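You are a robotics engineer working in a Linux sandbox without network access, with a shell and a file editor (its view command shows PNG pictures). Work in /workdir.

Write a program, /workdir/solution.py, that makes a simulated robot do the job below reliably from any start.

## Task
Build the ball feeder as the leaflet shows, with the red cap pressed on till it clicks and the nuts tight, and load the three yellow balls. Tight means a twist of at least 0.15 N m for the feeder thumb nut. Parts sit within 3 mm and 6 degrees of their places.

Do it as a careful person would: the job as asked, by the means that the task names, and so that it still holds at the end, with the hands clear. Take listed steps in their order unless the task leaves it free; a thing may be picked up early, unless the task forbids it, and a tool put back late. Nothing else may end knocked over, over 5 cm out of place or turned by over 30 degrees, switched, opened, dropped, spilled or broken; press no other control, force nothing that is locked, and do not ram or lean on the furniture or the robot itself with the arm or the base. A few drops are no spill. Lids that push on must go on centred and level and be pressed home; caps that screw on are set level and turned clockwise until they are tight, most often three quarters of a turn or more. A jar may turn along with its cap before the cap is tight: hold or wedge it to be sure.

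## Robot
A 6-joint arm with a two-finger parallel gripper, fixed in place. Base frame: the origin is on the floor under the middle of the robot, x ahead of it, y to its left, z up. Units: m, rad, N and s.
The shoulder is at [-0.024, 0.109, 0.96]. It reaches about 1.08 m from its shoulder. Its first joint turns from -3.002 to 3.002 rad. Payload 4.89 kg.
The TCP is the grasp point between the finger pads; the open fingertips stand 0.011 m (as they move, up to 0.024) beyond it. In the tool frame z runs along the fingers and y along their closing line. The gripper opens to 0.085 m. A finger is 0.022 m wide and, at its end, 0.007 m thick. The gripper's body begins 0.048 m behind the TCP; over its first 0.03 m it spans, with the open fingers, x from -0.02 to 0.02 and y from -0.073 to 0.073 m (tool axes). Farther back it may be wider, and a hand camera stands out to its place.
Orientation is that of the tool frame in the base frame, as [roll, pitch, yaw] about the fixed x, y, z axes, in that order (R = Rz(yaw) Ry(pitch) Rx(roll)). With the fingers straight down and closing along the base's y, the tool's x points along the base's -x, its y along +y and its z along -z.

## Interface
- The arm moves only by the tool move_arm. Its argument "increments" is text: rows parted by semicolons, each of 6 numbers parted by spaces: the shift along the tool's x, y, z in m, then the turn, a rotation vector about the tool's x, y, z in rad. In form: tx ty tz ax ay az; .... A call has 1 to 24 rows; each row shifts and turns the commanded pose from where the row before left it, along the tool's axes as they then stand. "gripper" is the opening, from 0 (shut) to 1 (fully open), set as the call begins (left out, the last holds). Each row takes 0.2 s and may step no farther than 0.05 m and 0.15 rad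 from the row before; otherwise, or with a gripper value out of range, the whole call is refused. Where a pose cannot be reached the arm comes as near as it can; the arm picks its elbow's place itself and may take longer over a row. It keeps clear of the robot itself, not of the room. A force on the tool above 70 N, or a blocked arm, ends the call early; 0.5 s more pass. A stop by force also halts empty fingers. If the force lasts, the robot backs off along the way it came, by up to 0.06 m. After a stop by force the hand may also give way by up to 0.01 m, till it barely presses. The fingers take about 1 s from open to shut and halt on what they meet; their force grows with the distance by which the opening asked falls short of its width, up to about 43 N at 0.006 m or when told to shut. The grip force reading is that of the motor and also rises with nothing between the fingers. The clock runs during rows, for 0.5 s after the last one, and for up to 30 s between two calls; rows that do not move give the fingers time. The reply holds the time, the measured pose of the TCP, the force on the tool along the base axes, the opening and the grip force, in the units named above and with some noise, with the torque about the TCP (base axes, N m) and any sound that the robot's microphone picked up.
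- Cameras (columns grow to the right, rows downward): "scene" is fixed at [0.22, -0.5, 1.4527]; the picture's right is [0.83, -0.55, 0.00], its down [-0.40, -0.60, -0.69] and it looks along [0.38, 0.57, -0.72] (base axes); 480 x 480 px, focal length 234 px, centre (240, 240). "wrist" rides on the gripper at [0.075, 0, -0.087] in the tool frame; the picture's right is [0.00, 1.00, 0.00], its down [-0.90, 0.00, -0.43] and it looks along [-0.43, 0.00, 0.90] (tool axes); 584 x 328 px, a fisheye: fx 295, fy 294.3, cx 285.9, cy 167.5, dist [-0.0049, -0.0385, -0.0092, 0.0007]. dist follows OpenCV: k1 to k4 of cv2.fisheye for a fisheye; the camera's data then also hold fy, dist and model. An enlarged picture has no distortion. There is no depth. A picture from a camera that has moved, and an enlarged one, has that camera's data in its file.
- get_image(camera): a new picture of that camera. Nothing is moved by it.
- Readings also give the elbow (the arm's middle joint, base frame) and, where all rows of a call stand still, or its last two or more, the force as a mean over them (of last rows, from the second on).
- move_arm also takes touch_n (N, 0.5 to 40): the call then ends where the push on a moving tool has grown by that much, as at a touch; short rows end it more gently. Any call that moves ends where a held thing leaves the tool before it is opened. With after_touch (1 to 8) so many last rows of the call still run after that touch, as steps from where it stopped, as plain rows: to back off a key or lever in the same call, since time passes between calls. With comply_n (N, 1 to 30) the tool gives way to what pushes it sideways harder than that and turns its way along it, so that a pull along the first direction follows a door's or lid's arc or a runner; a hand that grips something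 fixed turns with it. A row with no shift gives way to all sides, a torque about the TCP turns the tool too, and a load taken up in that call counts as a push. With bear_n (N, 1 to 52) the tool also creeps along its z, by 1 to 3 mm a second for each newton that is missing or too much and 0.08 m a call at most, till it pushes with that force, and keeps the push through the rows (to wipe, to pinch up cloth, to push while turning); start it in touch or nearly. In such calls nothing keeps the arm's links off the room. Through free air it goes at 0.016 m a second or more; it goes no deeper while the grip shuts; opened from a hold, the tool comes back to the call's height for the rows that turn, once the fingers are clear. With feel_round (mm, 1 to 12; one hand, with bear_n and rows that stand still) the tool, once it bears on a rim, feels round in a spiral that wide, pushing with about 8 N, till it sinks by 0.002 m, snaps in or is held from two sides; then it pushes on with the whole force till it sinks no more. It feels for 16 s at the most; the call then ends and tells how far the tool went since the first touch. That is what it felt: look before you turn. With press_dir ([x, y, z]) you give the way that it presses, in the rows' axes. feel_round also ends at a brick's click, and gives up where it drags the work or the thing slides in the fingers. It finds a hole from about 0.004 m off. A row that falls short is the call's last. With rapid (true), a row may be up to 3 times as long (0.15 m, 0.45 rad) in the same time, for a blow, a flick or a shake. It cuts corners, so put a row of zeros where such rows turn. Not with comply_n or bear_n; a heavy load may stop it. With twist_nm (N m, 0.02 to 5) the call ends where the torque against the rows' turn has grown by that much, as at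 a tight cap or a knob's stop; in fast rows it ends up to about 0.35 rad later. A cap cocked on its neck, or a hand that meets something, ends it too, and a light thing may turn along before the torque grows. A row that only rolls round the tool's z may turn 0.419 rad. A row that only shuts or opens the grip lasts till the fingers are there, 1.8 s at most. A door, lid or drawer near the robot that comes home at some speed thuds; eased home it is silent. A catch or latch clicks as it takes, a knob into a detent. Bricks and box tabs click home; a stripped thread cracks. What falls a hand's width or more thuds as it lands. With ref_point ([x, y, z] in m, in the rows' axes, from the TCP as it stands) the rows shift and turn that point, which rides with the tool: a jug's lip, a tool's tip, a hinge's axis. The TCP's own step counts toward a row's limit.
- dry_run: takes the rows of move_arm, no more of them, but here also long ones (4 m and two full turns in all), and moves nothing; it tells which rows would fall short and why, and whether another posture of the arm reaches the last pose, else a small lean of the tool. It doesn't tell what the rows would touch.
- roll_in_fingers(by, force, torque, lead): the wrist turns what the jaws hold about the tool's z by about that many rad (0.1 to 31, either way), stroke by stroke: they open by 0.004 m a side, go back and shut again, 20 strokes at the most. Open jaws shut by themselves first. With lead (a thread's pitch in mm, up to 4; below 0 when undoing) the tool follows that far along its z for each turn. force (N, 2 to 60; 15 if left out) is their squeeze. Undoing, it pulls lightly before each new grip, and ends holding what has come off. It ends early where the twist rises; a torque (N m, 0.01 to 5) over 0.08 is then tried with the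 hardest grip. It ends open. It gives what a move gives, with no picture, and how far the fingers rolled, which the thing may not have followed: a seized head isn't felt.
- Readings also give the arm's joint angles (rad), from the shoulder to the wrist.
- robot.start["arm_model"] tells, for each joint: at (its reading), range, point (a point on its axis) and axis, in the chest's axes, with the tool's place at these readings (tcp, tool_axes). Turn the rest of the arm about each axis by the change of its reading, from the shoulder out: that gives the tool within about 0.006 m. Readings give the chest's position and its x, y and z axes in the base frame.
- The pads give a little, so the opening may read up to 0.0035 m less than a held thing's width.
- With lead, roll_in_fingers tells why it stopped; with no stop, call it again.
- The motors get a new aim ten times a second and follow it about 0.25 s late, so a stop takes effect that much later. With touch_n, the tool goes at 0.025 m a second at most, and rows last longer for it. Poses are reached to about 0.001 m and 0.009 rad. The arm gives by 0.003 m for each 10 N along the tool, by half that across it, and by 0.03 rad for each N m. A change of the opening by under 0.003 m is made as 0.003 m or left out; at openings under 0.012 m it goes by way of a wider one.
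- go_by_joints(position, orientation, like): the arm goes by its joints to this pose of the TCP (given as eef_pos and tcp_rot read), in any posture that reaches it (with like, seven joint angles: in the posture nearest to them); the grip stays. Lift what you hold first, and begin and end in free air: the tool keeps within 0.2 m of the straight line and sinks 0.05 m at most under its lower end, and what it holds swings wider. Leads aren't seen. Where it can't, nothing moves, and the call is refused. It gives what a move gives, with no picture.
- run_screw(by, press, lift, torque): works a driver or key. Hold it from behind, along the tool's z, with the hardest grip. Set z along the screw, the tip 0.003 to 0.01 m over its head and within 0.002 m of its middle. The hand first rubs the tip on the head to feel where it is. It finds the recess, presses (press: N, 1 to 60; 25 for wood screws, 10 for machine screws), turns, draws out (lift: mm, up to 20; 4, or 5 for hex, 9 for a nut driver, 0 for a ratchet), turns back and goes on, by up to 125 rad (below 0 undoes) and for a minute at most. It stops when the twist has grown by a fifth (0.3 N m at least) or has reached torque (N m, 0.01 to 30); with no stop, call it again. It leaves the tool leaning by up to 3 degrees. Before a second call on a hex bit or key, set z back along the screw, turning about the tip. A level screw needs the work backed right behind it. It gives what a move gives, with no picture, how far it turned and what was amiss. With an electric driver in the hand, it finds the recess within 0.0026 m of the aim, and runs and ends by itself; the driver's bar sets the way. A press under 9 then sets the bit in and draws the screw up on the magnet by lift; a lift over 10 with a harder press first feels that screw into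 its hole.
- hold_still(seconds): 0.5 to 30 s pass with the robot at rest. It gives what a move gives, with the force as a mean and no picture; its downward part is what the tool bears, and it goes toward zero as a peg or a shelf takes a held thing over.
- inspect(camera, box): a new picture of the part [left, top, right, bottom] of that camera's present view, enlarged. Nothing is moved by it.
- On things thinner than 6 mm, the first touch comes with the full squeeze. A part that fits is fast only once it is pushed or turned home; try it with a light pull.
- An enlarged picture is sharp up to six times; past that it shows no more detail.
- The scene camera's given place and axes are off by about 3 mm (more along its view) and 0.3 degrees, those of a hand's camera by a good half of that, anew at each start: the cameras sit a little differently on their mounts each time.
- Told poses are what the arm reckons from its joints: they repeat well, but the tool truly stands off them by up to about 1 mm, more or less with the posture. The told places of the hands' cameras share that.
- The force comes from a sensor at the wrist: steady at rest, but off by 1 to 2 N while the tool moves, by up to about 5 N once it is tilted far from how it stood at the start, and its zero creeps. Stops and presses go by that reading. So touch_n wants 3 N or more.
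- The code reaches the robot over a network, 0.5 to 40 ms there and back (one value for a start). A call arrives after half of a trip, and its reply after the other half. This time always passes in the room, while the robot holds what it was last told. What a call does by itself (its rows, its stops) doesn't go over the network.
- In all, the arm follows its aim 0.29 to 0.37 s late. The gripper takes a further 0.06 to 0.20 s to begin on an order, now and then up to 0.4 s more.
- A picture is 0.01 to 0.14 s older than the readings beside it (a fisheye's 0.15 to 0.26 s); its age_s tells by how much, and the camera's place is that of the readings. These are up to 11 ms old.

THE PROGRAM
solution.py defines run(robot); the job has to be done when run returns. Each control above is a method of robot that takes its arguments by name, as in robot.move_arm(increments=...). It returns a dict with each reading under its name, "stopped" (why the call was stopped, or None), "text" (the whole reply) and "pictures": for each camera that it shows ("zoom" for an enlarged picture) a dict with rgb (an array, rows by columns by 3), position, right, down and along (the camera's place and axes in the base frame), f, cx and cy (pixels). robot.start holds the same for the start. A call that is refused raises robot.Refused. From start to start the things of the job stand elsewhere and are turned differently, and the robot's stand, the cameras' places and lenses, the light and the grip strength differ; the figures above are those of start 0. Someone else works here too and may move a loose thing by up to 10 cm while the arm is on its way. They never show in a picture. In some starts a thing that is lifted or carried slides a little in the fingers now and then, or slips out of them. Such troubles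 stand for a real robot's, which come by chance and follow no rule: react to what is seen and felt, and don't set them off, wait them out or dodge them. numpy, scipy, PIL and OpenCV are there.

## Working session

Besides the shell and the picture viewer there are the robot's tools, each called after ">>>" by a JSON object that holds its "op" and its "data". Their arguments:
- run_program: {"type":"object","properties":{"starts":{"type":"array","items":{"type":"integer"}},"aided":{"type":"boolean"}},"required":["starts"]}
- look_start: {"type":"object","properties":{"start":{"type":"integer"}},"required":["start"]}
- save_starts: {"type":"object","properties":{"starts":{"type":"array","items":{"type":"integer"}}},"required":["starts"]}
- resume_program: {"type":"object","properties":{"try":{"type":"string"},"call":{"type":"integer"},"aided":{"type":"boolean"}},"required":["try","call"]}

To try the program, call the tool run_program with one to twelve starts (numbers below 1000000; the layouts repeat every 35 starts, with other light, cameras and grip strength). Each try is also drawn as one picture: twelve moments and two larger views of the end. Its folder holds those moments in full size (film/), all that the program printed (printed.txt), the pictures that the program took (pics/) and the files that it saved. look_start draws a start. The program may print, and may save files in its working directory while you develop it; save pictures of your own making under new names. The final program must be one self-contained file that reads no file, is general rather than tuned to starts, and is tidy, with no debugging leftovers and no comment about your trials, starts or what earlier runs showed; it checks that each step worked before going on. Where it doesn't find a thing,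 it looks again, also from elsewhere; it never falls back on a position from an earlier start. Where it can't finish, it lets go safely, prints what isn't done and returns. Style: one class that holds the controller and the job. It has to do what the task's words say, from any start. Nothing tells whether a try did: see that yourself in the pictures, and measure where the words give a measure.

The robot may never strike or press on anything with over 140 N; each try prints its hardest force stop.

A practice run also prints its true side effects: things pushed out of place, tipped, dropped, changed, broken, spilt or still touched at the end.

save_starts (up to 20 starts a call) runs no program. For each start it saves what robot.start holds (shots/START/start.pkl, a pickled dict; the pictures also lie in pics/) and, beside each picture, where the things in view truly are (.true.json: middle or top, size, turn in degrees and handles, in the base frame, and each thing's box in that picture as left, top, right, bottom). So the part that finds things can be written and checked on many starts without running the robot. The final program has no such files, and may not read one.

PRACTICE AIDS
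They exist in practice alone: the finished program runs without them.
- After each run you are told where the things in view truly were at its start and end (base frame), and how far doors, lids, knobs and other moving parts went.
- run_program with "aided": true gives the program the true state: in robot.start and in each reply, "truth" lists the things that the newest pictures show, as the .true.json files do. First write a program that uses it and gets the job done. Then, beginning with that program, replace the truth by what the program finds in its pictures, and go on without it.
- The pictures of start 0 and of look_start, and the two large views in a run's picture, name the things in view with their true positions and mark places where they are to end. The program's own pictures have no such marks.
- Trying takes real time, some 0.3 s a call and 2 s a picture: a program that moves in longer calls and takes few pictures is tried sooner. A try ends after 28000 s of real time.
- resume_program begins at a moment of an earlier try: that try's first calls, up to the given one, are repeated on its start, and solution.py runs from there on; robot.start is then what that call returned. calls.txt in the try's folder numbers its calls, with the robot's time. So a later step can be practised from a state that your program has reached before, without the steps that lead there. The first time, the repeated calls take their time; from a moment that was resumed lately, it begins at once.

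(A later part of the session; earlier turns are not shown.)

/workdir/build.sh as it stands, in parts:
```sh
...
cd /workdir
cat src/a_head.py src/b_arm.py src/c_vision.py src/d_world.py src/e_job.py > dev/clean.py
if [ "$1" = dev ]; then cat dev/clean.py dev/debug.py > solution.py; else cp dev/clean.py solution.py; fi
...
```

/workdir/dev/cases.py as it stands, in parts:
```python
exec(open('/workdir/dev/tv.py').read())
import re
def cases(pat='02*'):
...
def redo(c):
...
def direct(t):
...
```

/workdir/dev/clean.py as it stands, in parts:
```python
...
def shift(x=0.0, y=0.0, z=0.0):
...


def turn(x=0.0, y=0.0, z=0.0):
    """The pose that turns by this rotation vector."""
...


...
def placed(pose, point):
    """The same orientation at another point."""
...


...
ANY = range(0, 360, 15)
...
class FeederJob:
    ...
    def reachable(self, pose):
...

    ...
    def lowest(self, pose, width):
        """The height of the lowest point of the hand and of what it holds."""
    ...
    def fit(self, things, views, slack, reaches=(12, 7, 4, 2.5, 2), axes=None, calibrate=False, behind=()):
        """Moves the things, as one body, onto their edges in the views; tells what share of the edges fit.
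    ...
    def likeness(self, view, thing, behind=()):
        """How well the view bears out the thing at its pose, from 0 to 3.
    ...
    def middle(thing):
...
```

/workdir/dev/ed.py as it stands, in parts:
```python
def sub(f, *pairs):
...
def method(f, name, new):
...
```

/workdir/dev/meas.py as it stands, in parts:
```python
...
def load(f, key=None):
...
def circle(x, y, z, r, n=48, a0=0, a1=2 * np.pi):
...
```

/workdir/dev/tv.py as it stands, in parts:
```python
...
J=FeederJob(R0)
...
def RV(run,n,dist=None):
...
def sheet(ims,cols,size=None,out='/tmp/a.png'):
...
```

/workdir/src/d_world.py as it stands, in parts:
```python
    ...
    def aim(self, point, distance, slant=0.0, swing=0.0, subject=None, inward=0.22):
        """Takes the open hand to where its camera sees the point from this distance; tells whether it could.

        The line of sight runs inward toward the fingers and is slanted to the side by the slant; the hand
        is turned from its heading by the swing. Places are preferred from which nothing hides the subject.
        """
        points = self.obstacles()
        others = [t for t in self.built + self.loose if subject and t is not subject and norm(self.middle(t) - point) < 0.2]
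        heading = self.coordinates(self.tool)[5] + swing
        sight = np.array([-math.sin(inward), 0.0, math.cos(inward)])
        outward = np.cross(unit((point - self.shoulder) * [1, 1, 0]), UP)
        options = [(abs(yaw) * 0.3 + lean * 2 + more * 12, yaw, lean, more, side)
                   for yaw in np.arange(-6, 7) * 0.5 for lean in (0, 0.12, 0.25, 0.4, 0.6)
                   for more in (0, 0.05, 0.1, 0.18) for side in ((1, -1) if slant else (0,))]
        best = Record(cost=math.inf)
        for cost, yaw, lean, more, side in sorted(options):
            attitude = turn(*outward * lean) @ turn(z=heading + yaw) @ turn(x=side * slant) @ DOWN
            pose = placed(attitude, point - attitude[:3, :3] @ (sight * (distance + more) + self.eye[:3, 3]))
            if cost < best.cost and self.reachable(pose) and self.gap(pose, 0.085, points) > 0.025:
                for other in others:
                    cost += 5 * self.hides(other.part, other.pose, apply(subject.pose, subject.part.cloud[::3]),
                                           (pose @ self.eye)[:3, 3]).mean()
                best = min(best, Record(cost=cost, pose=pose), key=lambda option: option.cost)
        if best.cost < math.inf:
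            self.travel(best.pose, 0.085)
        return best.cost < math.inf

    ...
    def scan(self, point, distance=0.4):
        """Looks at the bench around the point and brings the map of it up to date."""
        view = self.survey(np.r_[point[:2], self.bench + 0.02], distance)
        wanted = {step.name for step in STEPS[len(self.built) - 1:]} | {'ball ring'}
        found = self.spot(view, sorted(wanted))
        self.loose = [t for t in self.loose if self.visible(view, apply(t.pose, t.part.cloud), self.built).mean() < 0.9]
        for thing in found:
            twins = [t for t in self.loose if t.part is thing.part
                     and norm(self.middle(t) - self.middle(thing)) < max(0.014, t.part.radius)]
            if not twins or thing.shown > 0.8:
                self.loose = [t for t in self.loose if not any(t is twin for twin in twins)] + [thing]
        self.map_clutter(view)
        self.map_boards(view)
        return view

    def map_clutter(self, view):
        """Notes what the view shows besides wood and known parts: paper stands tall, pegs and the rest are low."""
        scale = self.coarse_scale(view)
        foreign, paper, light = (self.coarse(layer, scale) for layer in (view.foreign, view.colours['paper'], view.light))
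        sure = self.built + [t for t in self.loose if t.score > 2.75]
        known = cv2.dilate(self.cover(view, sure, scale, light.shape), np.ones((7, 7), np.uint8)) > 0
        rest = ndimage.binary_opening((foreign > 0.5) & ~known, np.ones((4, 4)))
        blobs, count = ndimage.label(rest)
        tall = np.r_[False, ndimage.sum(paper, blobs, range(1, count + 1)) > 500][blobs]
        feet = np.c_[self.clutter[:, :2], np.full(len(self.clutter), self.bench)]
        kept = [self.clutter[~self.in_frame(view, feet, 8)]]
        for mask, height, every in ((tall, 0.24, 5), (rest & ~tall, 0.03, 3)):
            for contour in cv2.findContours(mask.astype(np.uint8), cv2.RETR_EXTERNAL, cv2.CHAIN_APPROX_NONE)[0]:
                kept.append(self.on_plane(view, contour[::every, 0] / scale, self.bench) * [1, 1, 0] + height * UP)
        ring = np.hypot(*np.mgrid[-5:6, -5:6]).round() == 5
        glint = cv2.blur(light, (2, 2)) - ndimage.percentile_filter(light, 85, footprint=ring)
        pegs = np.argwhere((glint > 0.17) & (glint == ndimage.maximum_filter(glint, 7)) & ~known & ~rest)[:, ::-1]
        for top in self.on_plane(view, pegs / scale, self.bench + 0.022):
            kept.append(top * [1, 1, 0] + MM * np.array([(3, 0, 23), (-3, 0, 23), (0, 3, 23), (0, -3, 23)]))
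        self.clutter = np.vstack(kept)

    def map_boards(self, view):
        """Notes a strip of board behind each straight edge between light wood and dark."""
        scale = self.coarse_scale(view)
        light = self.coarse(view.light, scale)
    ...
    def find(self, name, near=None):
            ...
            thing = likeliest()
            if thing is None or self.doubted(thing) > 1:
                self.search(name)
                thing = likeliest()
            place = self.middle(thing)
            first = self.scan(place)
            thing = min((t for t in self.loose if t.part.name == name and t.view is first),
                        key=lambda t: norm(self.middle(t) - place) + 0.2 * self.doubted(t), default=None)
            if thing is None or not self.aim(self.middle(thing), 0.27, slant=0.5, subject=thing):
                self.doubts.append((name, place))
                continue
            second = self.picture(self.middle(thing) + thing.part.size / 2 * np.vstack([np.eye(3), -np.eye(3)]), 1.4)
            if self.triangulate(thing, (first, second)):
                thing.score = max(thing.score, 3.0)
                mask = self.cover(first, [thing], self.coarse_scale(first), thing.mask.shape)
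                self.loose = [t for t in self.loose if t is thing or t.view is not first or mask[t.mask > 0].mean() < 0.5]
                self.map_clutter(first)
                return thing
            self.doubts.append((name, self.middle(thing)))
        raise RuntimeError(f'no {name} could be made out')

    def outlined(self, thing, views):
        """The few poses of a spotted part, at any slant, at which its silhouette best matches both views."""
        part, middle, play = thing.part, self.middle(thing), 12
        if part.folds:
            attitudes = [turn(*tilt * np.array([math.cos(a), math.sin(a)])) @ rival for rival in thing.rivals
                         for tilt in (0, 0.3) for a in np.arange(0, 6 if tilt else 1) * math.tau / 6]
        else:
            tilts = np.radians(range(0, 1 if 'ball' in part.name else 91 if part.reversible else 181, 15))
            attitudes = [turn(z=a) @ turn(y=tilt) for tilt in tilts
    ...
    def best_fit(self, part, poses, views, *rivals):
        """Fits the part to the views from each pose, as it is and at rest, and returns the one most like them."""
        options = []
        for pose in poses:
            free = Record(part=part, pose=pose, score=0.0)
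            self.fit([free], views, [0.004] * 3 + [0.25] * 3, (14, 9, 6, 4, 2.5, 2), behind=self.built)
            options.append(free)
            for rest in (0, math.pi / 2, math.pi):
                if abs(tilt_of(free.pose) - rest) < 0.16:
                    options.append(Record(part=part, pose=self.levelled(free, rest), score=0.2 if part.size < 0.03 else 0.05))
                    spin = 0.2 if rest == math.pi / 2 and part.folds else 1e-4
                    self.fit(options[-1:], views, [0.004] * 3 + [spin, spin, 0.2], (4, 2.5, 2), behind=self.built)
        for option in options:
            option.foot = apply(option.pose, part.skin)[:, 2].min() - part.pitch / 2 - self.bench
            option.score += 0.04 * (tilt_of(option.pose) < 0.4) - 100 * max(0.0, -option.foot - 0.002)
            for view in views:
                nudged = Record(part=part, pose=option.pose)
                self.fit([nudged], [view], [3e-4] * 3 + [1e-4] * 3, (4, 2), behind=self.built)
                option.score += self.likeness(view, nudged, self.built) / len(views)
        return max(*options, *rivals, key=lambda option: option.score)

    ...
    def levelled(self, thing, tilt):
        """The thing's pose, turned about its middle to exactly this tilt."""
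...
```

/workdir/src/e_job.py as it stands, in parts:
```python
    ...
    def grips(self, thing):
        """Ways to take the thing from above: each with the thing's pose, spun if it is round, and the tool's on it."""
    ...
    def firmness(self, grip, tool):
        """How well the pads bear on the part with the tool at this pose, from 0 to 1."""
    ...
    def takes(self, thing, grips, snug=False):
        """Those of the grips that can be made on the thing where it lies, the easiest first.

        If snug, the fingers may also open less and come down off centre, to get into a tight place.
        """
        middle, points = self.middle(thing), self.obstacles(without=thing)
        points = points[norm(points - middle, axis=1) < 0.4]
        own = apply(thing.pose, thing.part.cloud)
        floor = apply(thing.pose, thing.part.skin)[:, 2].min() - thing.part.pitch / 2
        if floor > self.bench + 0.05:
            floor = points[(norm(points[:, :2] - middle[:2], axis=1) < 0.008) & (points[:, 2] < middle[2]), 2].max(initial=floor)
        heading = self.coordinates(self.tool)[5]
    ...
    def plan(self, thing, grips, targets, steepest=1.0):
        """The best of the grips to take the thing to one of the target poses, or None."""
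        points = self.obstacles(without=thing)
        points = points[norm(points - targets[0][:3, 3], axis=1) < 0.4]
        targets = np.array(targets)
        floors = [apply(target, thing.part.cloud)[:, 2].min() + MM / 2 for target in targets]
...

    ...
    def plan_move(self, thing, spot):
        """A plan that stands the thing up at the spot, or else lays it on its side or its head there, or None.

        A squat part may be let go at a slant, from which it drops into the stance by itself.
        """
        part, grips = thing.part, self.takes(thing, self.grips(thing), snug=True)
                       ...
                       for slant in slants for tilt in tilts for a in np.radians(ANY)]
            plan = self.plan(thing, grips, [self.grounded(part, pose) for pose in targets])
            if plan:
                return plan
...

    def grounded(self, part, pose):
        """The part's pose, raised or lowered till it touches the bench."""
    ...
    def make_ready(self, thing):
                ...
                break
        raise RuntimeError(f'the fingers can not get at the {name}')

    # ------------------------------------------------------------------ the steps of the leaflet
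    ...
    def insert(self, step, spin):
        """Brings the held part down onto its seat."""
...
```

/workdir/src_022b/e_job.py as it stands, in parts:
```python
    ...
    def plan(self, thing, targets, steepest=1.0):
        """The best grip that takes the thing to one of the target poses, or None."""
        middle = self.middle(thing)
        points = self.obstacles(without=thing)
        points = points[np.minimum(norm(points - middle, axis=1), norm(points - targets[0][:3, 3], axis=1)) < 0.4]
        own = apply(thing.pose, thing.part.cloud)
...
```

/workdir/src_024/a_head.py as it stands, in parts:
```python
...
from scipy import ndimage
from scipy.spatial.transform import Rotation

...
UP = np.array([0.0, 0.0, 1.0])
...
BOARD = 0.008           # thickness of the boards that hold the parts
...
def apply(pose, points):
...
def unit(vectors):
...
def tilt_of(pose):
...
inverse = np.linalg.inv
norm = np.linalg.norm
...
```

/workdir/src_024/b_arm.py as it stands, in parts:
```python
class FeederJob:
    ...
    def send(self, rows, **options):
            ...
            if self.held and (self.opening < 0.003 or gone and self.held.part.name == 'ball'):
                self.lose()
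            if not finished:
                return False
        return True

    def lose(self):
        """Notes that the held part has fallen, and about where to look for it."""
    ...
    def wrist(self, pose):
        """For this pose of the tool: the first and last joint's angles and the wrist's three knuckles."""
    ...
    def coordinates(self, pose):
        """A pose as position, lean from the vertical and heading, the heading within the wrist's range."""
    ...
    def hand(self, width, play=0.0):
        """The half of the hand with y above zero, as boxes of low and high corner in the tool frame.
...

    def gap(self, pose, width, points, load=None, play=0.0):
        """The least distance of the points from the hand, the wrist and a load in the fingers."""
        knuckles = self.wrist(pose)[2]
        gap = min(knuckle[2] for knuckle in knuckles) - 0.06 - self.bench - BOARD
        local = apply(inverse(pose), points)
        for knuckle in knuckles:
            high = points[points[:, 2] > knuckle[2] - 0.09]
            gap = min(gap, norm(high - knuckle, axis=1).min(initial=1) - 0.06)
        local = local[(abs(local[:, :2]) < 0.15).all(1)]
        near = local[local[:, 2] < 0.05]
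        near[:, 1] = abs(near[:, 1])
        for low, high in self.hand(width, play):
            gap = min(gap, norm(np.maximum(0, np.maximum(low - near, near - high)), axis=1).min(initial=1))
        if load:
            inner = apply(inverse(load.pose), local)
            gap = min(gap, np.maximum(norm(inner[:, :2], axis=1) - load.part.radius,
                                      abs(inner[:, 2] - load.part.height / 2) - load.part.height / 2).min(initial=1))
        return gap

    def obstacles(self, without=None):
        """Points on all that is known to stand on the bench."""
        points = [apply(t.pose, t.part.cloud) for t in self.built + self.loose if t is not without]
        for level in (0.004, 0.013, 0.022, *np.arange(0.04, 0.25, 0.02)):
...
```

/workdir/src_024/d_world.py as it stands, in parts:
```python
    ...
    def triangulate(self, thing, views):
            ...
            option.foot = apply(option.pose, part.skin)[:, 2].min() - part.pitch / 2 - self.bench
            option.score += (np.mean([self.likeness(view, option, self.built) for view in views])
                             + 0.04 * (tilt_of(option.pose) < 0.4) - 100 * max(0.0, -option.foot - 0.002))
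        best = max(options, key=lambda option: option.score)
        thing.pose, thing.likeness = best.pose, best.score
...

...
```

```bash
cd /workdir; cat > /tmp/e2.py <<'E'
import sys; sys.path.insert(0,'/workdir/dev')
from ed import *
sub('d_world.py','''            option.score += 0.04 * (tilt_of(option.pose) < 0.4) - 100 * max(0.0, -option.foot - 0.002)
            for view in views:
                nudged = Record(part=part, pose=option.pose)
                self.fit([nudged], [view], [3e-4] * 3 + [1e-4] * 3, (4, 2), behind=self.built)
                option.score += self.likeness(view, nudged, self.built) / len(views)
''','''            option.score += (np.mean([self.likeness(view, option, self.built) for view in views])
                             + 0.04 * (tilt_of(option.pose) < 0.4) - 100 * max(0.0, -option.foot - 0.002))
''',
'''            if thing is None or not self.aim(self.middle(thing), 0.27, slant=0.5, subject=thing):
''','''            if thing is None or not self.aim(self.middle(thing), 0.27, 0.5, self.endwise(thing), thing):
''',
'''    def outlined(self''','''    def endwise(self, thing):
        """The swing of the hand after which a slanted view shows an end of a lying part whose ends differ."""
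        x, y, z = thing.pose[:3, 2]
        if abs(z) > 0.7 or thing.part.reversible:
            return 0.0
        return math.remainder(math.atan2(-x, y) - self.coordinates(self.tool)[5], math.pi)

    def outlined(self''',
'''        for thing in found:
            twins =''','''        for thing in self.loose:
            thing.view = None
        for thing in found:
            twins =''')
method('b_arm.py','gap','''    def gap(self, pose, width, points, load=None, play=0.0):
        """The least distance of the points from the hand, the wrist, the forearm and a load in the fingers."""
        knuckles = self.wrist(pose)[2]
        gap = min(knuckle[2] for knuckle in knuckles) - 0.06 - self.bench - BOARD
        reach = knuckles[2] - self.shoulder
        bend = math.sqrt(max(0.0, 0.408 ** 2 - reach @ reach / 4)) * unit(np.cross(reach, np.cross(UP, reach)))
        arm = np.vstack([knuckles[:2], np.linspace(knuckles[2], self.shoulder + reach / 2 + bend, 7)])
        high = points[points[:, 2] > arm[:, 2].min() - 0.1]
        if len(high):
            gap = min(gap, (cdist(high, arm).min(0) - np.r_[0.06, 0.065, [0.075] * 7]).min())
        local = apply(inverse(pose), points)
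        local = local[(abs(local[:, :2]) < 0.15).all(1)]
        near = local[local[:, 2] < 0.05]
        near[:, 1] = abs(near[:, 1])
        for low, high in self.hand(width, play):
            gap = min(gap, norm(np.maximum(0, np.maximum(low - near, near - high)), axis=1).min(initial=1))
        if load:
            inner = apply(inverse(load.pose), local)
            gap = min(gap, np.maximum(norm(inner[:, :2], axis=1) - load.part.radius,
                                      abs(inner[:, 2] - load.part.height / 2) - load.part.height / 2).min(initial=1))
        return gap
''')
method('b_arm.py','obstacles','''    def obstacles(self, without=None, near=None):
        """Points on all that is known to stand on the bench, or on what the arm could meet with its hand near there."""
        points = [apply(t.pose, t.part.cloud) for t in self.built + self.loose if t is not without]
        for level in (0.004, 0.013, 0.022, *np.arange(0.04, 0.25, 0.02)):
            feet = self.clutter[self.clutter[:, 2] >= level]
            points.append(np.c_[feet[:, :2], np.full(len(feet), self.bench + level)])
        points = np.vstack(points + [self.bumps])
        if near is None:
            return points
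        return points[(norm(points - near, axis=1) < 0.45) | (points[:, 2] > self.bench + 0.04)]
''')
sub('a_head.py','from scipy.spatial.transform','from scipy.spatial.distance import cdist\nfrom scipy.spatial.transform')
sub('e_job.py','''        middle, points = self.middle(thing), self.obstacles(without=thing)
        points = points[norm(points - middle, axis=1) < 0.4]
''','''        middle = self.middle(thing)
        points = self.obstacles(without=thing, near=middle)
''','''        points = self.obstacles(without=thing)
        points = points[norm(points - targets[0][:3, 3], axis=1) < 0.4]
''','''        points = self.obstacles(without=thing, near=targets[0][:3, 3])
''',
'''        A squat part may be let go at a slant, from which it drops into the stance by itself.
''','''        A squat part may be let go at a slant, from which it drops into the stance by itself. A part that is
        laid down must not point away from the arm, which could not reach round it to stand it up.
''',
'''            plan = self.plan(thing, grips, [self.grounded(part, pose) for pose in targets])
''','''            targets = [pose for pose in targets if abs(pose[2, 2]) > 0.7 or pose[:2, 2] @ (spot - self.shoulder)[:2] < 0.1]
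            plan = self.plan(thing, grips, [self.grounded(part, pose) for pose in targets])
''',
'''        raise RuntimeError(f'the fingers can not get at the {name}')
''','''        self.doubts.append((name, place))
        raise RuntimeError(f'the fingers can not get at the {name}')
''')
E
python3 /tmp/e2.py; ./build.sh dev
cat > /tmp/t6.py <<'E'
exec(open('/workdir/dev/cases.py').read())
for c in cases('024_start22'):
    if c.b in (255,266,346,357,805,825):
        t,a,b=redo(c); print(c.b,t and (t.ok,t.likeness,t.pose[:3,2]))
import __main__
L=lambda *a:print(*a)
for c in cases('024_start29'):
    if c.b==68:
        t,a,b=redo(c); print(direct(t)); p=J.plan_move(t,np.array([.6598,.188,J.bench]))
E
python3 /tmp/t6.py; for s in 20 28; do grep -n -B14 "pocket disc slipped" runs/024_start$s/log.txt | cut -c1-230 | grep -v align; done
```

```text
1794 solution.py
255 (np.True_, np.float64(2.7073156356811525), array([-0.68, -0.73, -0.  ]))
266 (np.True_, np.float64(2.7191142559051515), array([-0.68, -0.73,  0.  ]))
346 (np.True_, np.float64(2.5602761030197145), array([-0.31, -0.95,  0.  ]))
357 (np.True_, np.float64(2.5080352544784548), array([-0.32, -0.95,  0.  ]))
805 None
825 None
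  scan 66 1.3s motor 3.54, tube 2.54
  tri motor True view 68 mid [894.7  626.27 788.29] foot 8.3 tilt 0.0 like 2.71 views 66 68 0.8s
  takes motor {} 0 0.1s
None
  takes motor {'snug': True} 0 0.3s
  takes motor {'snug': True} 7 1.2s
  plan motor 0.1s cost 3.79 width 43 play 10 firm 1.00 low 34.6 take [ 31.82 -31.82  45.  ] put [ 11.65 -43.47  15.  ] to tilt 0
237-  tri pocket disc True view 201 mid [686.02 529.   757.01] foot 8.4 tilt 0.0 like 2.72 views 199 201 1.5s
238-  takes pocket disc {} 186 0.4s
239-  plan pocket disc 0.0s cost 0.26 width 24 play 10 firm 1.00 low 17.8 take [-0.   -0.   -3.91] put [-0.21  0.07 -1.75] to tilt 0
240-   #202 t398 move  n=1 p=[700.7 444.8 934.8] F=[1.5, -0.1, 0.6] M=[-0.04, 0.16, 0.12] w=85.1 g=0  
241-   #203 t400 move {'gripper': 0.4} n=7 p=[684.9 528.3 855.6] F=[0.5, 0.6, 0.2] M=[-0.07, 0.06, -0.01] w=34.1 g=0  
242-   #204 t404 move {'touch_n': 5} n=13 p=[685.3 528.4 806.2] F=[0.5, 0.7, -0.2] M=[-0.07, 0.05, -0.01] w=34.1 g=0  
243-  fit confirm pocket disc view 205 share 0.78 like 2.30 moved [ 0.11  0.63 -0.01] [-0.    0.02  0.14] 
244-   #206 t405 move  n=1 p=[685.6 529.9 804. ] F=[1.1, 0.2, 0.5] M=[-0.01, 0.15, 0.0] w=34.1 g=0  
246-   #207 t408 move {'touch_n': 4} n=8 p=[685.4 529.7 782.1] F=[0.6, 0.4, 0.6] M=[-0.05, 0.09, -0.01] w=34.1 g=0  
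247-   #208 t409 move {'gripper': 0.0} n=2 p=[685.4 529.7 782.2] F=[0.7, 0.3, 0.5] M=[-0.02, 0.04, 0.0] w=24.0 g=21  
248-   #209 t411 move  n=5 p=[685.6 529.8 806.8] F=[0.2, 0.6, -0.8] M=[-0.08, 0.04, -0.02] w=24.0 g=21  
249-   #210 t412 move  n=4 p=[685.9 530.  833.7] F=[1.1, 0.6, 0.3] M=[-0.08, 0.16, -0.03] w=0.0 g=17 stopped in row 4: the held thing left the tool; the commanded pose is now the measured one 
250-   #211 t414 hold {'seconds': 1.0} n=1 p=[685.9 530.  833.6] F=[0.9, 0.6, 0.1] M=[-0.08, 0.13, -0.03] w=0.0 g=17  
251:MISHAP the pocket disc slipped out of the fingers
--
257-   #216 t424 move {'gripper': 1.0} n=9 p=[696.9 441.4 911.8] F=[1.7, -0.3, 0.3] M=[0.01, 0.19, 0.15] w=85.1 g=0  
258-  tri pocket disc True view 217 mid [685.73 525.69 757.01] foot 8.4 tilt 0.0 like 2.67 views 215 217 1.3s
259-  takes pocket disc {} 188 0.4s
260-  plan pocket disc 0.0s cost 0.26 width 24 play 10 firm 1.00 low 17.8 take [-0.    0.   -3.87] put [-0.21  0.07 -1.75] to tilt 0
261-   #218 t427 move  n=1 p=[696.7 441.4 934.5] F=[1.5, -0.3, -0.1] M=[0.05, 0.18, 0.1] w=85.1 g=0  
262-   #219 t429 move {'gripper': 0.4} n=7 p=[685.4 526.5 855.1] F=[0.7, 0.5, 0.2] M=[-0.06, 0.1, -0.01] w=34.3 g=0  
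263-   #220 t432 move {'touch_n': 5} n=13 p=[685.5 525.6 806. ] F=[0.3, 0.2, 0.5] M=[-0.04, 0.04, 0.0] w=34.1 g=0  
264-  fit confirm pocket disc view 221 share 0.79 like 2.32 moved [-0.    0.69 -0.01] [-0.    0.02  0.12] 
265-   #222 t434 move  n=1 p=[685.3 526.6 803.9] F=[1.0, 0.5, 0.5] M=[-0.07, 0.12, 0.0] w=34.1 g=0  
267-   #223 t436 move {'touch_n': 4} n=8 p=[685.2 526.8 781.8] F=[0.3, 0.4, 0.2] M=[-0.03, 0.04, -0.01] w=34.1 g=0  
268-   #224 t438 move {'gripper': 0.0} n=2 p=[685.1 526.8 782. ] F=[0.4, 0.7, 0.1] M=[-0.08, 0.01, 0.01] w=24.0 g=21  
269-   #225 t439 move  n=5 p=[685.  526.5 806.9] F=[0.4, 1.0, 0.6] M=[-0.14, 0.06, -0.03] w=0.0 g=16 stopped in row 5: the held thing left the tool; the commanded pose is now the measured one 
270-   #226 t441 hold {'seconds': 1.0} n=1 p=[685.1 526.6 806.7] F=[0.6, 0.9, 0.2] M=[-0.12, 0.07, -0.02] w=0.0 g=15  
271:MISHAP the pocket disc slipped out of the fingers
236-  plan pocket disc 0.0s cost 0.26 width 24 play 10 firm 1.00 low 17.8 take [-0.    0.   32.04] put [-0.02  0.07 11.99] to tilt 0
237-   #199 t390 move  n=1 p=[559.7 499.  936.3] F=[-0.9, -0.2, -0.4] M=[0.01, -0.13, -0.12] w=84.8 g=0  
238-   #200 t393 move {'gripper': 0.4} n=12 p=[567.9 585.4 857.5] F=[0.8, 1.0, 0.5] M=[-0.13, 0.12, 0.01] w=34.4 g=0  
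239-   #201 t397 move {'touch_n': 5} n=13 p=[568.1 585.2 807.8] F=[0.6, 1.1, 1.1] M=[-0.16, 0.08, 0.01] w=34.4 g=0  
240-  fit confirm pocket disc view 202 share 0.94 like 2.45 moved [-0.4   0.1  -0.01] [-0.01  0.01  0.03] 
241-   #203 t399 move  n=1 p=[574.5 586.3 804.4] F=[0.2, 1.2, 0.4] M=[-0.18, 0.04, 0.0] w=34.4 g=0  
242-   #204 t400 move  n=1 p=[574.4 586.3 804.3] F=[0.2, 1.1, 0.5] M=[-0.17, 0.03, 0.0] w=34.4 g=0  
243-   #205 t401 move  n=1 p=[575.5 586.1 804.5] F=[0.6, 1.4, 0.7] M=[-0.22, 0.1, 0.0] w=34.4 g=0  
245-   #206 t403 move {'touch_n': 4} n=8 p=[575.5 585.8 781.9] F=[0.3, 1.1, 0.9] M=[-0.17, 0.04, 0.0] w=34.4 g=0  
246-   #207 t405 move {'gripper': 0.0} n=2 p=[575.2 586.2 782.1] F=[-0.2, 0.6, 0.7] M=[-0.09, -0.03, -0.01] w=23.2 g=40  
247-   #208 t407 move  n=5 p=[575.2 586.4 807.5] F=[0.0, 1.2, -0.2] M=[-0.17, 0.0, -0.02] w=23.2 g=40  
248-   #209 t408 move  n=4 p=[575.7 586.5 834.3] F=[0.3, 1.0, 0.1] M=[-0.14, 0.04, -0.01] w=0.0 g=18 stopped in row 4: the held thing left the tool; the commanded pose is now the measured one 
249-   #210 t410 hold {'seconds': 1.0} n=1 p=[575.7 586.5 834.2] F=[0.1, 1.1, 0.4] M=[-0.16, 0.02, -0.01] w=0.0 g=32  
250:MISHAP the pocket disc slipped out of the fingers
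```

```bash
cd /workdir; grep -h -o -E "(row [0-9]+: [^;]*|stopped in row [0-9]+: [^;,]*)" runs/02[1-4]*/log.txt | sed -E 's/[0-9.]+/N/g' | sort | uniq -c | sort -rn | head -20; grep -l "leant" runs/0*/log.txt; grep -h "leant" runs/024_start29/log.txt | head -2 | cut -c1-400
```

```text
    390 stopped in row N: the force on the tool  
    316 stopped in row N: the force on the tool 
     63 stopped in row N: it sank and bears again
     22 stopped in row N: the held thing left the tool
     10 stopped in row N: the force on the tool {'heard': 'snap'}
      9 row N: joint N at its end (N is at the shoulder)
      2 stopped in row N: the arm was blocked (forearm on something outside)
      1 stopped in row N: the force on the tool {'hardest press of base
      1 stopped in row N: the force on the tool  {'heard': 'snap'}
      1 stopped in row N: the force on the tool  {'hardest press of base
runs/024_start29/log.txt
   #70 t141 move {'touch_n': 5} n=13 p=[881.9 581.  870.3] F=[-0.2, 1.6, -3.3] M=[0.21, -0.1, -0.06] w=18.1 g=0  {'the forearm leant on something, up to 42 N': '', 'hardest press of base, trunk or arm so far': '42 N'}
   #72 t142 move  n=1 p=[882.2 582.3 871.3] F=[-0.5, 1.3, -2.4] M=[0.12, -0.11, -0.08] w=18.1 g=0 stopped in row 1: the arm was blocked (forearm on something outside); the commanded pose is now the measured one {'the forearm leant on something, up to 76 N': '', 'hardest press of base, trunk or arm so far': '76 N'}
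```

```bash
cd /workdir; for s in 20 26 28 30 31; do echo == $s; grep -E "^(MISHAP|END|Trace)" runs/024_start$s/log.txt | cut -c1-150; grep -E "lower left" runs/024_start$s/log.txt | awk '{printf "%s ", $3}'; echo; done
```

```text
== 20
MISHAP the pocket disc slipped out of the fingers
MISHAP the pocket disc slipped out of the fingers
MISHAP the tube slipped out of the fingers
END calls 638 wall 3728
-1.1 -0.5 -0.3 -0.7 0.4 -2.0 -0.4 0.9 0.3 -2.4 0.1 -0.6 0.0 0.5 -0.3 -0.1 -0.1 -0.1 -1.0 -0.3 
== 26
MISHAP the short spacer slipped out of the fingers
END calls 641 wall 4026
0.5 0.1 1.3 0.3 -1.0 -1.5 -0.6 -0.8 0.0 -0.3 -0.3 0.1 -0.5 1.2 0.6 1.1 0.1 -0.3 0.3 -0.6 
== 28
MISHAP the pocket disc slipped out of the fingers
MISHAP the cap does not show where it was
END calls 707 wall 4047
-0.1 0.1 -1.0 -1.1 -0.6 -0.1 0.2 5.8 4.8 1.4 0.1 0.4 -0.0 -0.6 0.1 0.2 0.2 0.5 0.2 0.0 0.7 -0.4 
== 30
END calls 574 wall 3728
-0.4 -0.2 0.5 -0.8 -1.9 -0.6 -0.4 1.4 0.1 0.3 0.4 0.0 -0.1 0.1 0.4 -0.3 -0.5 -1.7 -0.5 -0.0 
== 31
END calls 618 wall 3744
0.1 -0.1 -1.0 -0.4 0.2 -0.5 -0.4 -1.2 0.3 0.4 0.6 -1.1 0.0 0.4 8.0 0.5 -0.0 0.1 0.0 -1.0 -0.7 
```

```bash
cd /workdir; cat > /tmp/e3.py <<'E'
import sys; sys.path.insert(0,'/workdir/dev')
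from ed import *
sub('b_arm.py','''                self.lose()
            if not finished:
''','''                self.lose()
            if 'leant on' in self.reply['text']:
                self.bumps = np.vstack([self.bumps, self.wrist(self.tool)[2][2] - 0.06 * UP])
                raise RuntimeError('the arm met something')
            if not finished:
''')
E
python3 /tmp/e3.py; ./build.sh dev
cat > dev/hops.py <<'E'
exec(open('/workdir/dev/cases.py').read())
import collections,random
L=lambda *a:None
rng=np.random.default_rng(int(sys.argv[1])); random.seed(int(sys.argv[1])); t0=time.time()
spots=[]
for f in glob.glob('/workdir/runs/02[2-4]*/log.txt'):
    last=None
    for l in open(f):
        m=re.match(r'  scan (\d+)',l)
        if m: last=int(m[1])
        m=re.match(r'  spot \[(.*)\]',l)
        if m: spots.append((f.split('/')[-2],last,np.array(m[1].split(),float)/1000))
runs=sorted({s[0] for s in spots}); R=collections.defaultdict(collections.Counter)
while time.time()-t0<float(sys.argv[2]):
    run=random.choice(runs); S=[s for s in spots if s[0]==run]; _,n,spot=random.choice(S); RV(run,n); J.order=J.tool
    name=random.choice(['cap','nut','collar']); part=J.parts[name]
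    J.loose=[t for t in J.loose if t.part is not part]; keep=list(J.loose)
    tilt=random.choice([math.pi/2,math.pi]) if name!='collar' else math.pi
    pose=J.grounded(part,placed(turn(z=rng.uniform(0,6.28))@turn(y=tilt),spot)@shift(*-part.centre)); hist=[]
    for hop in range(6):
        th=Record(part=part,pose=pose,score=3,view=None); J.loose=keep+[th]
        if tilt_of(pose)<.1: break
        p=J.plan_move(th,random.choice(S)[2])
        if not p: hist.append('none'); break
        tl=tilt_of(p.target); hist.append(round(math.degrees(tl))); th.pose=p.target
        pose=J.grounded(part,J.levelled(th,min((0,math.pi/2,math.pi),key=lambda r:abs(r-tl))))
    R[name,round(math.degrees(tilt))][len(hist) if tilt_of(pose)<.1 else 'FAIL']+=1
    if tilt_of(pose)>.1 or len(hist)>2: print(run,n,name,round(math.degrees(tilt)),spot,hist,flush=True)
for k in sorted(R): print(k,dict(R[k]))
E
(python3 dev/hops.py 1 200 > /tmp/o0.txt 2>&1 &); python3 dev/hops.py 2 200 > /tmp/o1.txt 2>&1; sleep 15; cat /tmp/o?.txt
```

```text
1797 solution.py
024_start22 931 nut 90 [0.63 0.32 0.74] [90, 90, 90, 90, 90, 90]
023_start53 438 nut 180 [ 0.68 -0.09  0.74] [180, 180, 110, 20]
022_start36 480 cap 180 [ 0.56 -0.07  0.74] ['none']
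024_start28 304 cap 180 [0.58 0.43 0.74] [110, 90, 90, 90, 90, 90]
022_start54 521 nut 180 [0.53 0.39 0.74] [180, 180, 110, 20]
024_start22 1731 nut 180 [0.66 0.45 0.74] [110, 90, 90, 90, 90, 90]
022_start46 202 nut 180 [0.58 0.45 0.74] [180, 180, 180, 180, 180, 180]
022_start53 479 cap 90 [0.68 0.41 0.74] [90, 90, 20]
022_start54 521 cap 180 [0.53 0.39 0.74] [110, 'none']
('cap', 90) {1: 5, 3: 1}
('cap', 180) {2: 2, 'FAIL': 3}
('collar', 180) {2: 9}
('nut', 90) {'FAIL': 1, 2: 1, 1: 4}
('nut', 180) {2: 10, 4: 2, 'FAIL': 2}
023_start89 444 collar 180 [0.5  0.54 0.74] [110, 90, 20]
023_start87 256 collar 180 [0.64 0.43 0.74] [180, 180, 180, 180, 180, 180]
022_start49 154 collar 180 [0.61 0.01 0.74] [180, 180, 110, 20]
024_start28 304 cap 180 [0.58 0.43 0.74] [110, 90, 90, 90, 90, 90]
022_start36 480 nut 90 [ 0.56 -0.07  0.74] ['none']
022_start54 456 cap 90 [0.58 0.39 0.74] [90, 90, 90, 90, 90, 90]
024_start28 283 collar 180 [0.56 0.58 0.74] [180, 110, 20]
('cap', 90) {1: 5, 'FAIL': 1}
('cap', 180) {2: 5, 'FAIL': 1}
('collar', 180) {2: 10, 3: 2, 'FAIL': 1, 4: 1}
('nut', 90) {1: 4, 'FAIL': 1}
('nut', 180) {2: 6}
```

```bash
cd /workdir; cat > /tmp/t7.py <<'E'
exec(open('/workdir/dev/cases.py').read())
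L=lambda *a:None
RV('024_start22',931); J.order=J.tool
for name in ('nut','cap'):
  part=J.parts[name]; keep=[t for t in J.loose if t.part is not part]
  for spot in (np.array([.63,.32,J.bench]),np.array([.55,.1,J.bench]),np.array([.68,.48,J.bench])):
    out=math.atan2(spot[1],spot[0]-.06); row=[]
    for h in range(0,360,30):
        pose=J.grounded(part,placed(turn(z=out+math.radians(h))@turn(y=math.pi/2),spot)@shift(*-part.centre))
        th=Record(part=part,pose=pose,score=3,view=None); J.loose=keep+[th]
        g=J.takes(th,J.grips(th),snug=True)
        targets=[J.grounded(part,placed(turn(z=a)@turn(y=s),np.array([.66,.43,J.bench]))@shift(*-part.centre)) for s in (0,.35,-.35) for a in np.radians(ANY)]
        p=J.plan(th,g,targets)
        lean=max(( (x.pose@x.tool)[:3,2]@-x.pose[:3,2] for x in g),default=-1)
        row.append('%d:%s/%.0f'%(h,'%.1f'%p.cost if p else '--',math.degrees(math.asin(lean))))
    print(name,spot[:2],' '.join(row),flush=True)
E
python3 /tmp/t7.py
```

```text
nut [0.63 0.32] 0:2.9/45 30:2.8/55 60:2.9/55 90:4.0/45 120:--/0 150:--/0 180:--/0 210:--/0 240:3.2/55 270:3.9/55 300:--/0 330:--/35
nut [0.55 0.1 ] 0:2.7/55 30:2.8/55 60:3.7/55 90:--/0 120:--/0 150:--/-0 180:--/-0 210:5.6/45 240:2.9/55 270:2.8/55 300:2.7/55 330:2.7/55
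nut [0.68 0.48] 0:--/0 30:--/0 60:3.9/45 90:2.8/55 120:3.9/45 150:--/0 180:--/35 210:3.0/35 240:2.8/45 270:2.8/45 300:3.9/45 330:--/0
cap [0.63 0.32] 0:4.2/45 30:3.9/55 60:3.9/55 90:--/0 120:--/0 150:--/0 180:--/0 210:--/0 240:4.5/45 270:--/35 300:--/0 330:--/0
cap [0.55 0.1 ] 0:4.0/55 30:4.0/45 60:4.4/55 90:--/0 120:--/0 150:--/-0 180:--/-0 210:--/-0 240:4.0/55 270:3.8/55 300:3.9/55 330:4.0/55
cap [0.68 0.48] 0:--/-90 30:--/-90 60:--/-90 90:--/-90 120:--/-90 150:--/-90 180:--/-90 210:--/-90 240:--/-90 270:--/-90 300:--/-90 330:--/-90
```

```bash
cd /workdir; cat > /tmp/t8.py <<'E'
exec(open('/workdir/dev/cases.py').read())
L=lambda *a:None
RV('024_start22',931); J.order=J.tool
part=J.parts['nut']; keep=[t for t in J.loose if t.part is not part]
spot=np.array([.63,.32,J.bench]); out=math.atan2(spot[1],spot[0]-.06)
import matplotlib; matplotlib.use('Agg'); import matplotlib.pyplot as plt
pts=J.obstacles(); o=np.argsort(pts[:,2]); plt.figure(figsize=(9,9)); plt.scatter(-pts[o,1],pts[o,0],c=pts[o,2]-J.bench,s=3,cmap='jet'); plt.colorbar(); plt.axis('equal'); plt.plot(-.32,.63,'kx'); plt.savefig('/tmp/a.png',dpi=90)
for h in (180,150,300):
    pose=J.grounded(part,placed(turn(z=out+math.radians(h))@turn(y=math.pi/2),spot)@shift(*-part.centre))
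    th=Record(part=part,pose=pose,score=3,view=None); J.loose=keep+[th]; points=J.obstacles(without=th,near=spot)
    seen=set()
    for g in J.grips(th):
        T=g.pose@g.tool; lean=round(math.degrees(math.asin(T[:3,2]@-pose[:3,2])))
        key=(lean,round(math.degrees(J.wrist(T)[1])))
        if lean>20 and key not in seen and abs(T[2,1])<.05:
            seen.add(key); print(h,key,'reach',J.reachable(T),'gap %.0f'%(1000*J.gap(T,g.width,points,play=.01)),'lowest %.0f'%(1000*(J.lowest(T,g.width+.01)-J.bench)),'firm %.2f'%J.firmness(g,T))
E
python3 /tmp/t8.py
```

```text
Traceback (most recent call last):
  File "/tmp/t8.py", line 6, in <module>
    import matplotlib; matplotlib.use('Agg'); import matplotlib.pyplot as plt
    ^^^^^^^^^^^^^^^^^
ModuleNotFoundError: No module named 'matplotlib'
```

```bash
cd /workdir; python3 - <<'E'
s=open('/tmp/t8.py').read().split('\n')
s[5]="pts=J.obstacles(); im=np.zeros((800,1200,3),np.uint8)"
s[6]="""for p in pts[np.argsort(pts[:,2])]: cv2.circle(im,(int(800-p[1]*1000),int(1200-p[0]*1000)),2,[int(c) for c in cv2.applyColorMap(np.uint8([[np.clip((p[2]-J.bench)/.2,0,1)*200+55]]),cv2.COLORMAP_JET)[0,0]],-1)
cv2.circle(im,(800-320,1200-630),9,(255,255,255),2); cv2.imwrite('/tmp/a.png',im)"""
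open('/tmp/t8.py','w').write('\n'.join(s))
E
python3 /tmp/t8.py
```

```text
180 (55, -11) reach True gap -67 lowest -22 firm 0.95
180 (55, -10) reach True gap -67 lowest -22 firm 1.00
180 (45, -12) reach True gap -67 lowest -4 firm 1.00
180 (35, -13) reach True gap -67 lowest -3 firm 0.90
180 (35, -12) reach True gap -70 lowest -3 firm 1.00
180 (55, 169) reach False gap -67 lowest -4 firm 0.95
180 (55, 170) reach False gap -67 lowest -4 firm 1.00
180 (45, 168) reach False gap -67 lowest -4 firm 1.00
180 (35, 167) reach False gap -67 lowest -3 firm 0.90
180 (35, 168) reach False gap -70 lowest -3 firm 1.00
150 (55, 16) reach True gap -45 lowest -22 firm 0.95
150 (45, 19) reach True gap -59 lowest -4 firm 1.00
150 (45, 18) reach True gap -59 lowest -4 firm 1.00
150 (35, 20) reach True gap -54 lowest -3 firm 0.90
150 (35, 19) reach True gap -55 lowest -3 firm 1.00
150 (55, -164) reach False gap -45 lowest -4 firm 0.95
150 (45, -161) reach True gap -59 lowest -4 firm 1.00
150 (45, -162) reach True gap -59 lowest -4 firm 1.00
150 (35, -160) reach True gap -54 lowest -3 firm 0.90
150 (35, -161) reach True gap -55 lowest -3 firm 1.00
300 (55, -157) reach True gap -38 lowest -22 firm 0.95
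300 (45, -152) reach True gap -2 lowest -4 firm 1.00
300 (45, -151) reach True gap -3 lowest -4 firm 1.00
300 (35, -146) reach True gap 0 lowest -3 firm 0.90
300 (35, -145) reach True gap 0 lowest -3 firm 1.00
300 (55, 23) reach True gap -38 lowest -4 firm 0.95
300 (45, 28) reach True gap -2 lowest -4 firm 1.00
300 (45, 29) reach True gap -3 lowest -4 firm 1.00
300 (35, 34) reach True gap 0 lowest -3 firm 0.90
300 (35, 35) reach True gap 0 lowest -3 firm 1.00
```

View /tmp/a.png

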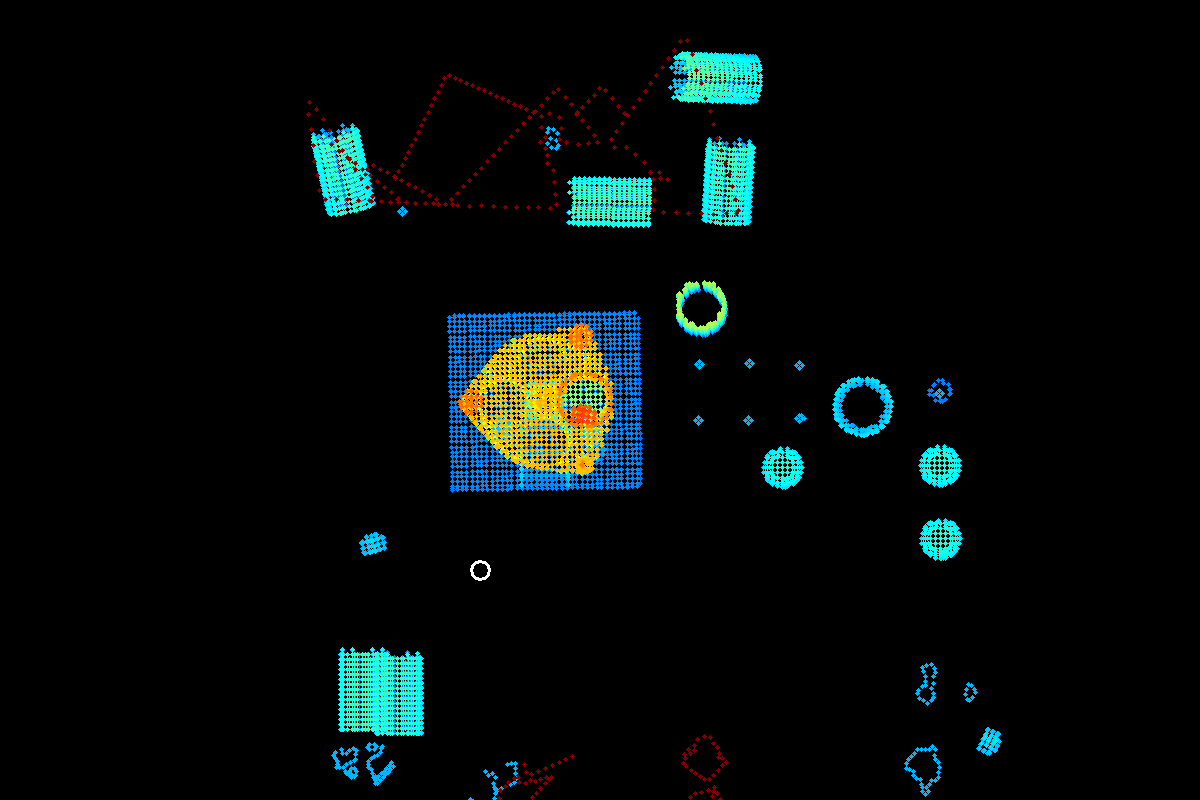

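```bash
cd /workdir; cat > /tmp/e4.py <<'E'
import sys; sys.path.insert(0,'/workdir/dev')
from ed import *
sub('d_world.py','''        self.clutter = np.vstack(kept)
''','''        clutter = np.vstack(kept)
        near = norm(clutter[:, :2] - self.shoulder[:2], axis=1) < norm((self.middle(self.built[0]) - self.shoulder)[:2]) - 0.1
        clutter[near, 2] = np.minimum(clutter[near, 2], 0.03)
        self.clutter = clutter
''','''        """Notes what the view shows besides wood and known parts: paper stands tall, pegs and the rest are low."""
''','''        """Notes what the view shows besides wood and known parts.

        Paper stands tall, unless it is the robot's own stand showing beyond the bench's edge; the rest is low.
        """
''')
sub('e_job.py','''        laid down must not point away from the arm, which could not reach round it to stand it up.
''','''        laid down gets a new heading, and not away from the arm, which could not reach round it to stand it up.
''','''            targets = [pose for pose in targets if abs(pose[2, 2]) > 0.7 or pose[:2, 2] @ (spot - self.shoulder)[:2] < 0.1]
''','''            targets = [pose for pose in targets if abs(pose[2, 2]) > 0.7 or (
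                pose[:2, 2] @ (spot - self.shoulder)[:2] < 0.1 and pose[:3, 2] @ thing.pose[:3, 2] < 0.6)]
''')
s=open('/workdir/dev/hops.py').read()
s=s.replace("RV(run,n); J.order=J.tool","v=RV(run,n); J.order=J.tool; J.map_clutter(v)\n    pts=J.obstacles(); S=[s for s in S if norm(pts[:,:2]-s[2][:2],axis=1).min()>.05]\n    if len(S)<2: continue\n    spot=random.choice(S)[2]")
open('/workdir/dev/hops.py','w').write(s)
E
python3 /tmp/e4.py; ./build.sh dev
(python3 dev/hops.py 1 240 > /tmp/o0.txt 2>&1 &); python3 dev/hops.py 2 240 > /tmp/o1.txt 2>&1; sleep 15; cat /tmp/o?.txt
```

```text
1804 solution.py
023_start71 383 cap 180 [0.59 0.36 0.74] [110, 90, 20]
023_start53 438 cap 180 [ 0.68 -0.09  0.74] [180, 180, 180, 180, 110, 20]
024_start22 1876 cap 180 [0.64 0.43 0.74] ['none']
022_start53 447 cap 90 [0.68 0.41 0.74] [90, 90, 90, 20]
022_start53 495 collar 180 [ 0.68 -0.08  0.74] [180, 110, 20]
022_start46 266 cap 180 [0.63 0.44 0.74] [110, 90, 90, 20]
022_start46 282 cap 90 [0.61 0.44 0.74] [90, 90, 90, 20]
022_start53 463 cap 180 [ 0.68 -0.08  0.74] ['none']
023_start71 383 cap 180 [0.59 0.36 0.74] [110, 90, 90, 20]
('cap', 90) {1: 6, 2: 2, 4: 2}
('cap', 180) {3: 1, 2: 10, 6: 1, 'FAIL': 2, 4: 2}
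('collar', 180) {2: 19, 3: 1}
('nut', 90) {1: 14, 2: 1}
('nut', 180) {2: 5}
023_start53 438 cap 90 [ 0.68 -0.09  0.74] [90, 90, 90, 90, 90, 90]
023_start87 273 cap 180 [0.6  0.21 0.74] [110, 90, 20]
024_start22 966 collar 180 [0.64 0.43 0.74] [180, 110, 20]
023_start53 438 nut 180 [ 0.68 -0.09  0.74] [180, 180, 180, 180, 180, 180]
023_start89 444 nut 180 [0.58 0.4  0.74] [110, 90, 20]
023_start87 273 cap 180 [0.6  0.21 0.74] [110, 90, 20]
024_start22 262 collar 180 [0.65 0.43 0.74] [180, 110, 20]
023_start87 273 cap 90 [0.63 0.32 0.74] [90, 90, 90, 90, 90, 90]
023_start89 444 collar 180 [0.58 0.4  0.74] [110, 90, 20]
023_start53 438 nut 180 [ 0.68 -0.09  0.74] [180, 110, 90, 20]
022_start49 303 cap 180 [ 0.61 -0.    0.74] ['none']
022_start49 319 cap 90 [ 0.61 -0.    0.74] [90, 90, 90, 90, 90, 90]
024_start28 304 cap 180 [0.57 0.45 0.74] [110, 90, 20]
('cap', 90) {'FAIL': 3, 2: 2, 1: 3}
('cap', 180) {2: 5, 3: 3, 'FAIL': 1}
('collar', 180) {2: 12, 3: 3}
('nut', 90) {1: 10}
('nut', 180) {2: 9, 'FAIL': 1, 3: 1, 4: 1}
```

```bash
cd /workdir; cat > /tmp/t9.py <<'E'
exec(open('/workdir/dev/cases.py').read())
L=lambda *a:None
ims=[]
for run,n,spot,to in (('023_start87',273,(.63,.32),(.6,.21)),('023_start53',438,(.68,-.09),(.68,.41)),('022_start49',319,(.61,0),(.61,0))):
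  v=RV(run,n); J.order=J.tool; J.map_clutter(v); spot=np.r_[spot,J.bench]
  part=J.parts['cap']; keep=[t for t in J.loose if t.part is not part]; J.loose=keep
  pts=J.obstacles(); im=np.zeros((900,1200,3),np.uint8)
  for p in pts[np.argsort(pts[:,2])]: cv2.circle(im,(int(800-p[1]*1000),int(1200-p[0]*1000)),2,[int(c) for c in cv2.applyColorMap(np.uint8([[np.clip((p[2]-J.bench)/.2,0,1)*200+55]]),cv2.COLORMAP_JET)[0,0][::-1]],-1)
  for q in (spot,to): cv2.circle(im,(int(800-q[1]*1000),int(1200-q[0]*1000)),9,(255,255,255),2)
  for k,s in J.boards: cv2.polylines(im,[np.int32([(800-p[1]*1000,1200-p[0]*1000) for p in (k,k+s[0],k+s[0]+s[1],k+s[1])])],True,(200,200,200),1)
  ims.append(im)
  for clean in (0,1):
    if clean: keep=[]; J.clutter=J.clutter[:0]; J.boards=[]
    out=math.atan2(spot[1],spot[0]-.06); row=[]
    for h in range(0,360,30):
        pose=J.grounded(part,placed(turn(z=out+math.radians(h))@turn(y=math.pi/2),spot)@shift(*-part.centre))
        th=Record(part=part,pose=pose,score=3,view=None); J.loose=keep+[th]
        g=J.takes(th,J.grips(th),snug=True)
        targets=[J.grounded(part,placed(turn(z=a)@turn(y=s),np.r_[to,J.bench])@shift(*-part.centre)) for s in (0,.35,-.35) for a in np.radians(ANY)]
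        p=J.plan(th,g,targets)
        lean=max(( (x.pose@x.tool)[:3,2]@-x.pose[:3,2] for x in g),default=-1)
        row.append('%d:%s/%.0f'%(h,'%.1f'%p.cost if p else '--',math.degrees(math.asin(lean))))
    print(run,clean,' '.join(row),flush=True)
sheet(ims,2,700)
E
python3 /tmp/t9.py
```

```text
023_start87 0 0:--/-0 30:--/-0 60:--/-0 90:--/-0 120:--/-0 150:--/-0 180:--/-0 210:--/-0 240:--/-0 270:--/-0 300:--/-0 330:--/-0
023_start87 1 0:3.9/45 30:3.7/55 60:3.7/55 90:3.6/55 120:3.6/55 150:3.5/45 180:3.5/45 210:3.5/55 240:3.6/55 270:4.2/45 300:4.2/35 330:3.9/45
023_start53 0 0:--/-0 30:--/-0 60:--/-0 90:--/-0 120:--/0 150:--/0 180:--/0 210:--/55 240:--/-0 270:--/0 300:--/0 330:--/-0
023_start53 1 0:4.0/55 30:3.8/55 60:3.7/45 90:4.2/45 120:3.6/55 150:3.5/45 180:3.5/45 210:3.5/55 240:3.6/55 270:3.6/55 300:3.7/55 330:4.0/55
022_start49 0 0:4.2/45 30:3.9/45 60:3.8/35 90:3.7/55 120:3.6/55 150:3.6/45 180:3.5/45 210:3.6/55 240:3.6/55 270:4.3/45 300:4.2/55 330:4.1/55
022_start49 1 0:3.9/55 30:3.7/55 60:3.8/35 90:3.7/55 120:3.5/55 150:3.5/45 180:3.5/45 210:3.5/55 240:3.6/55 270:3.7/55 300:3.7/55 330:3.9/55
```

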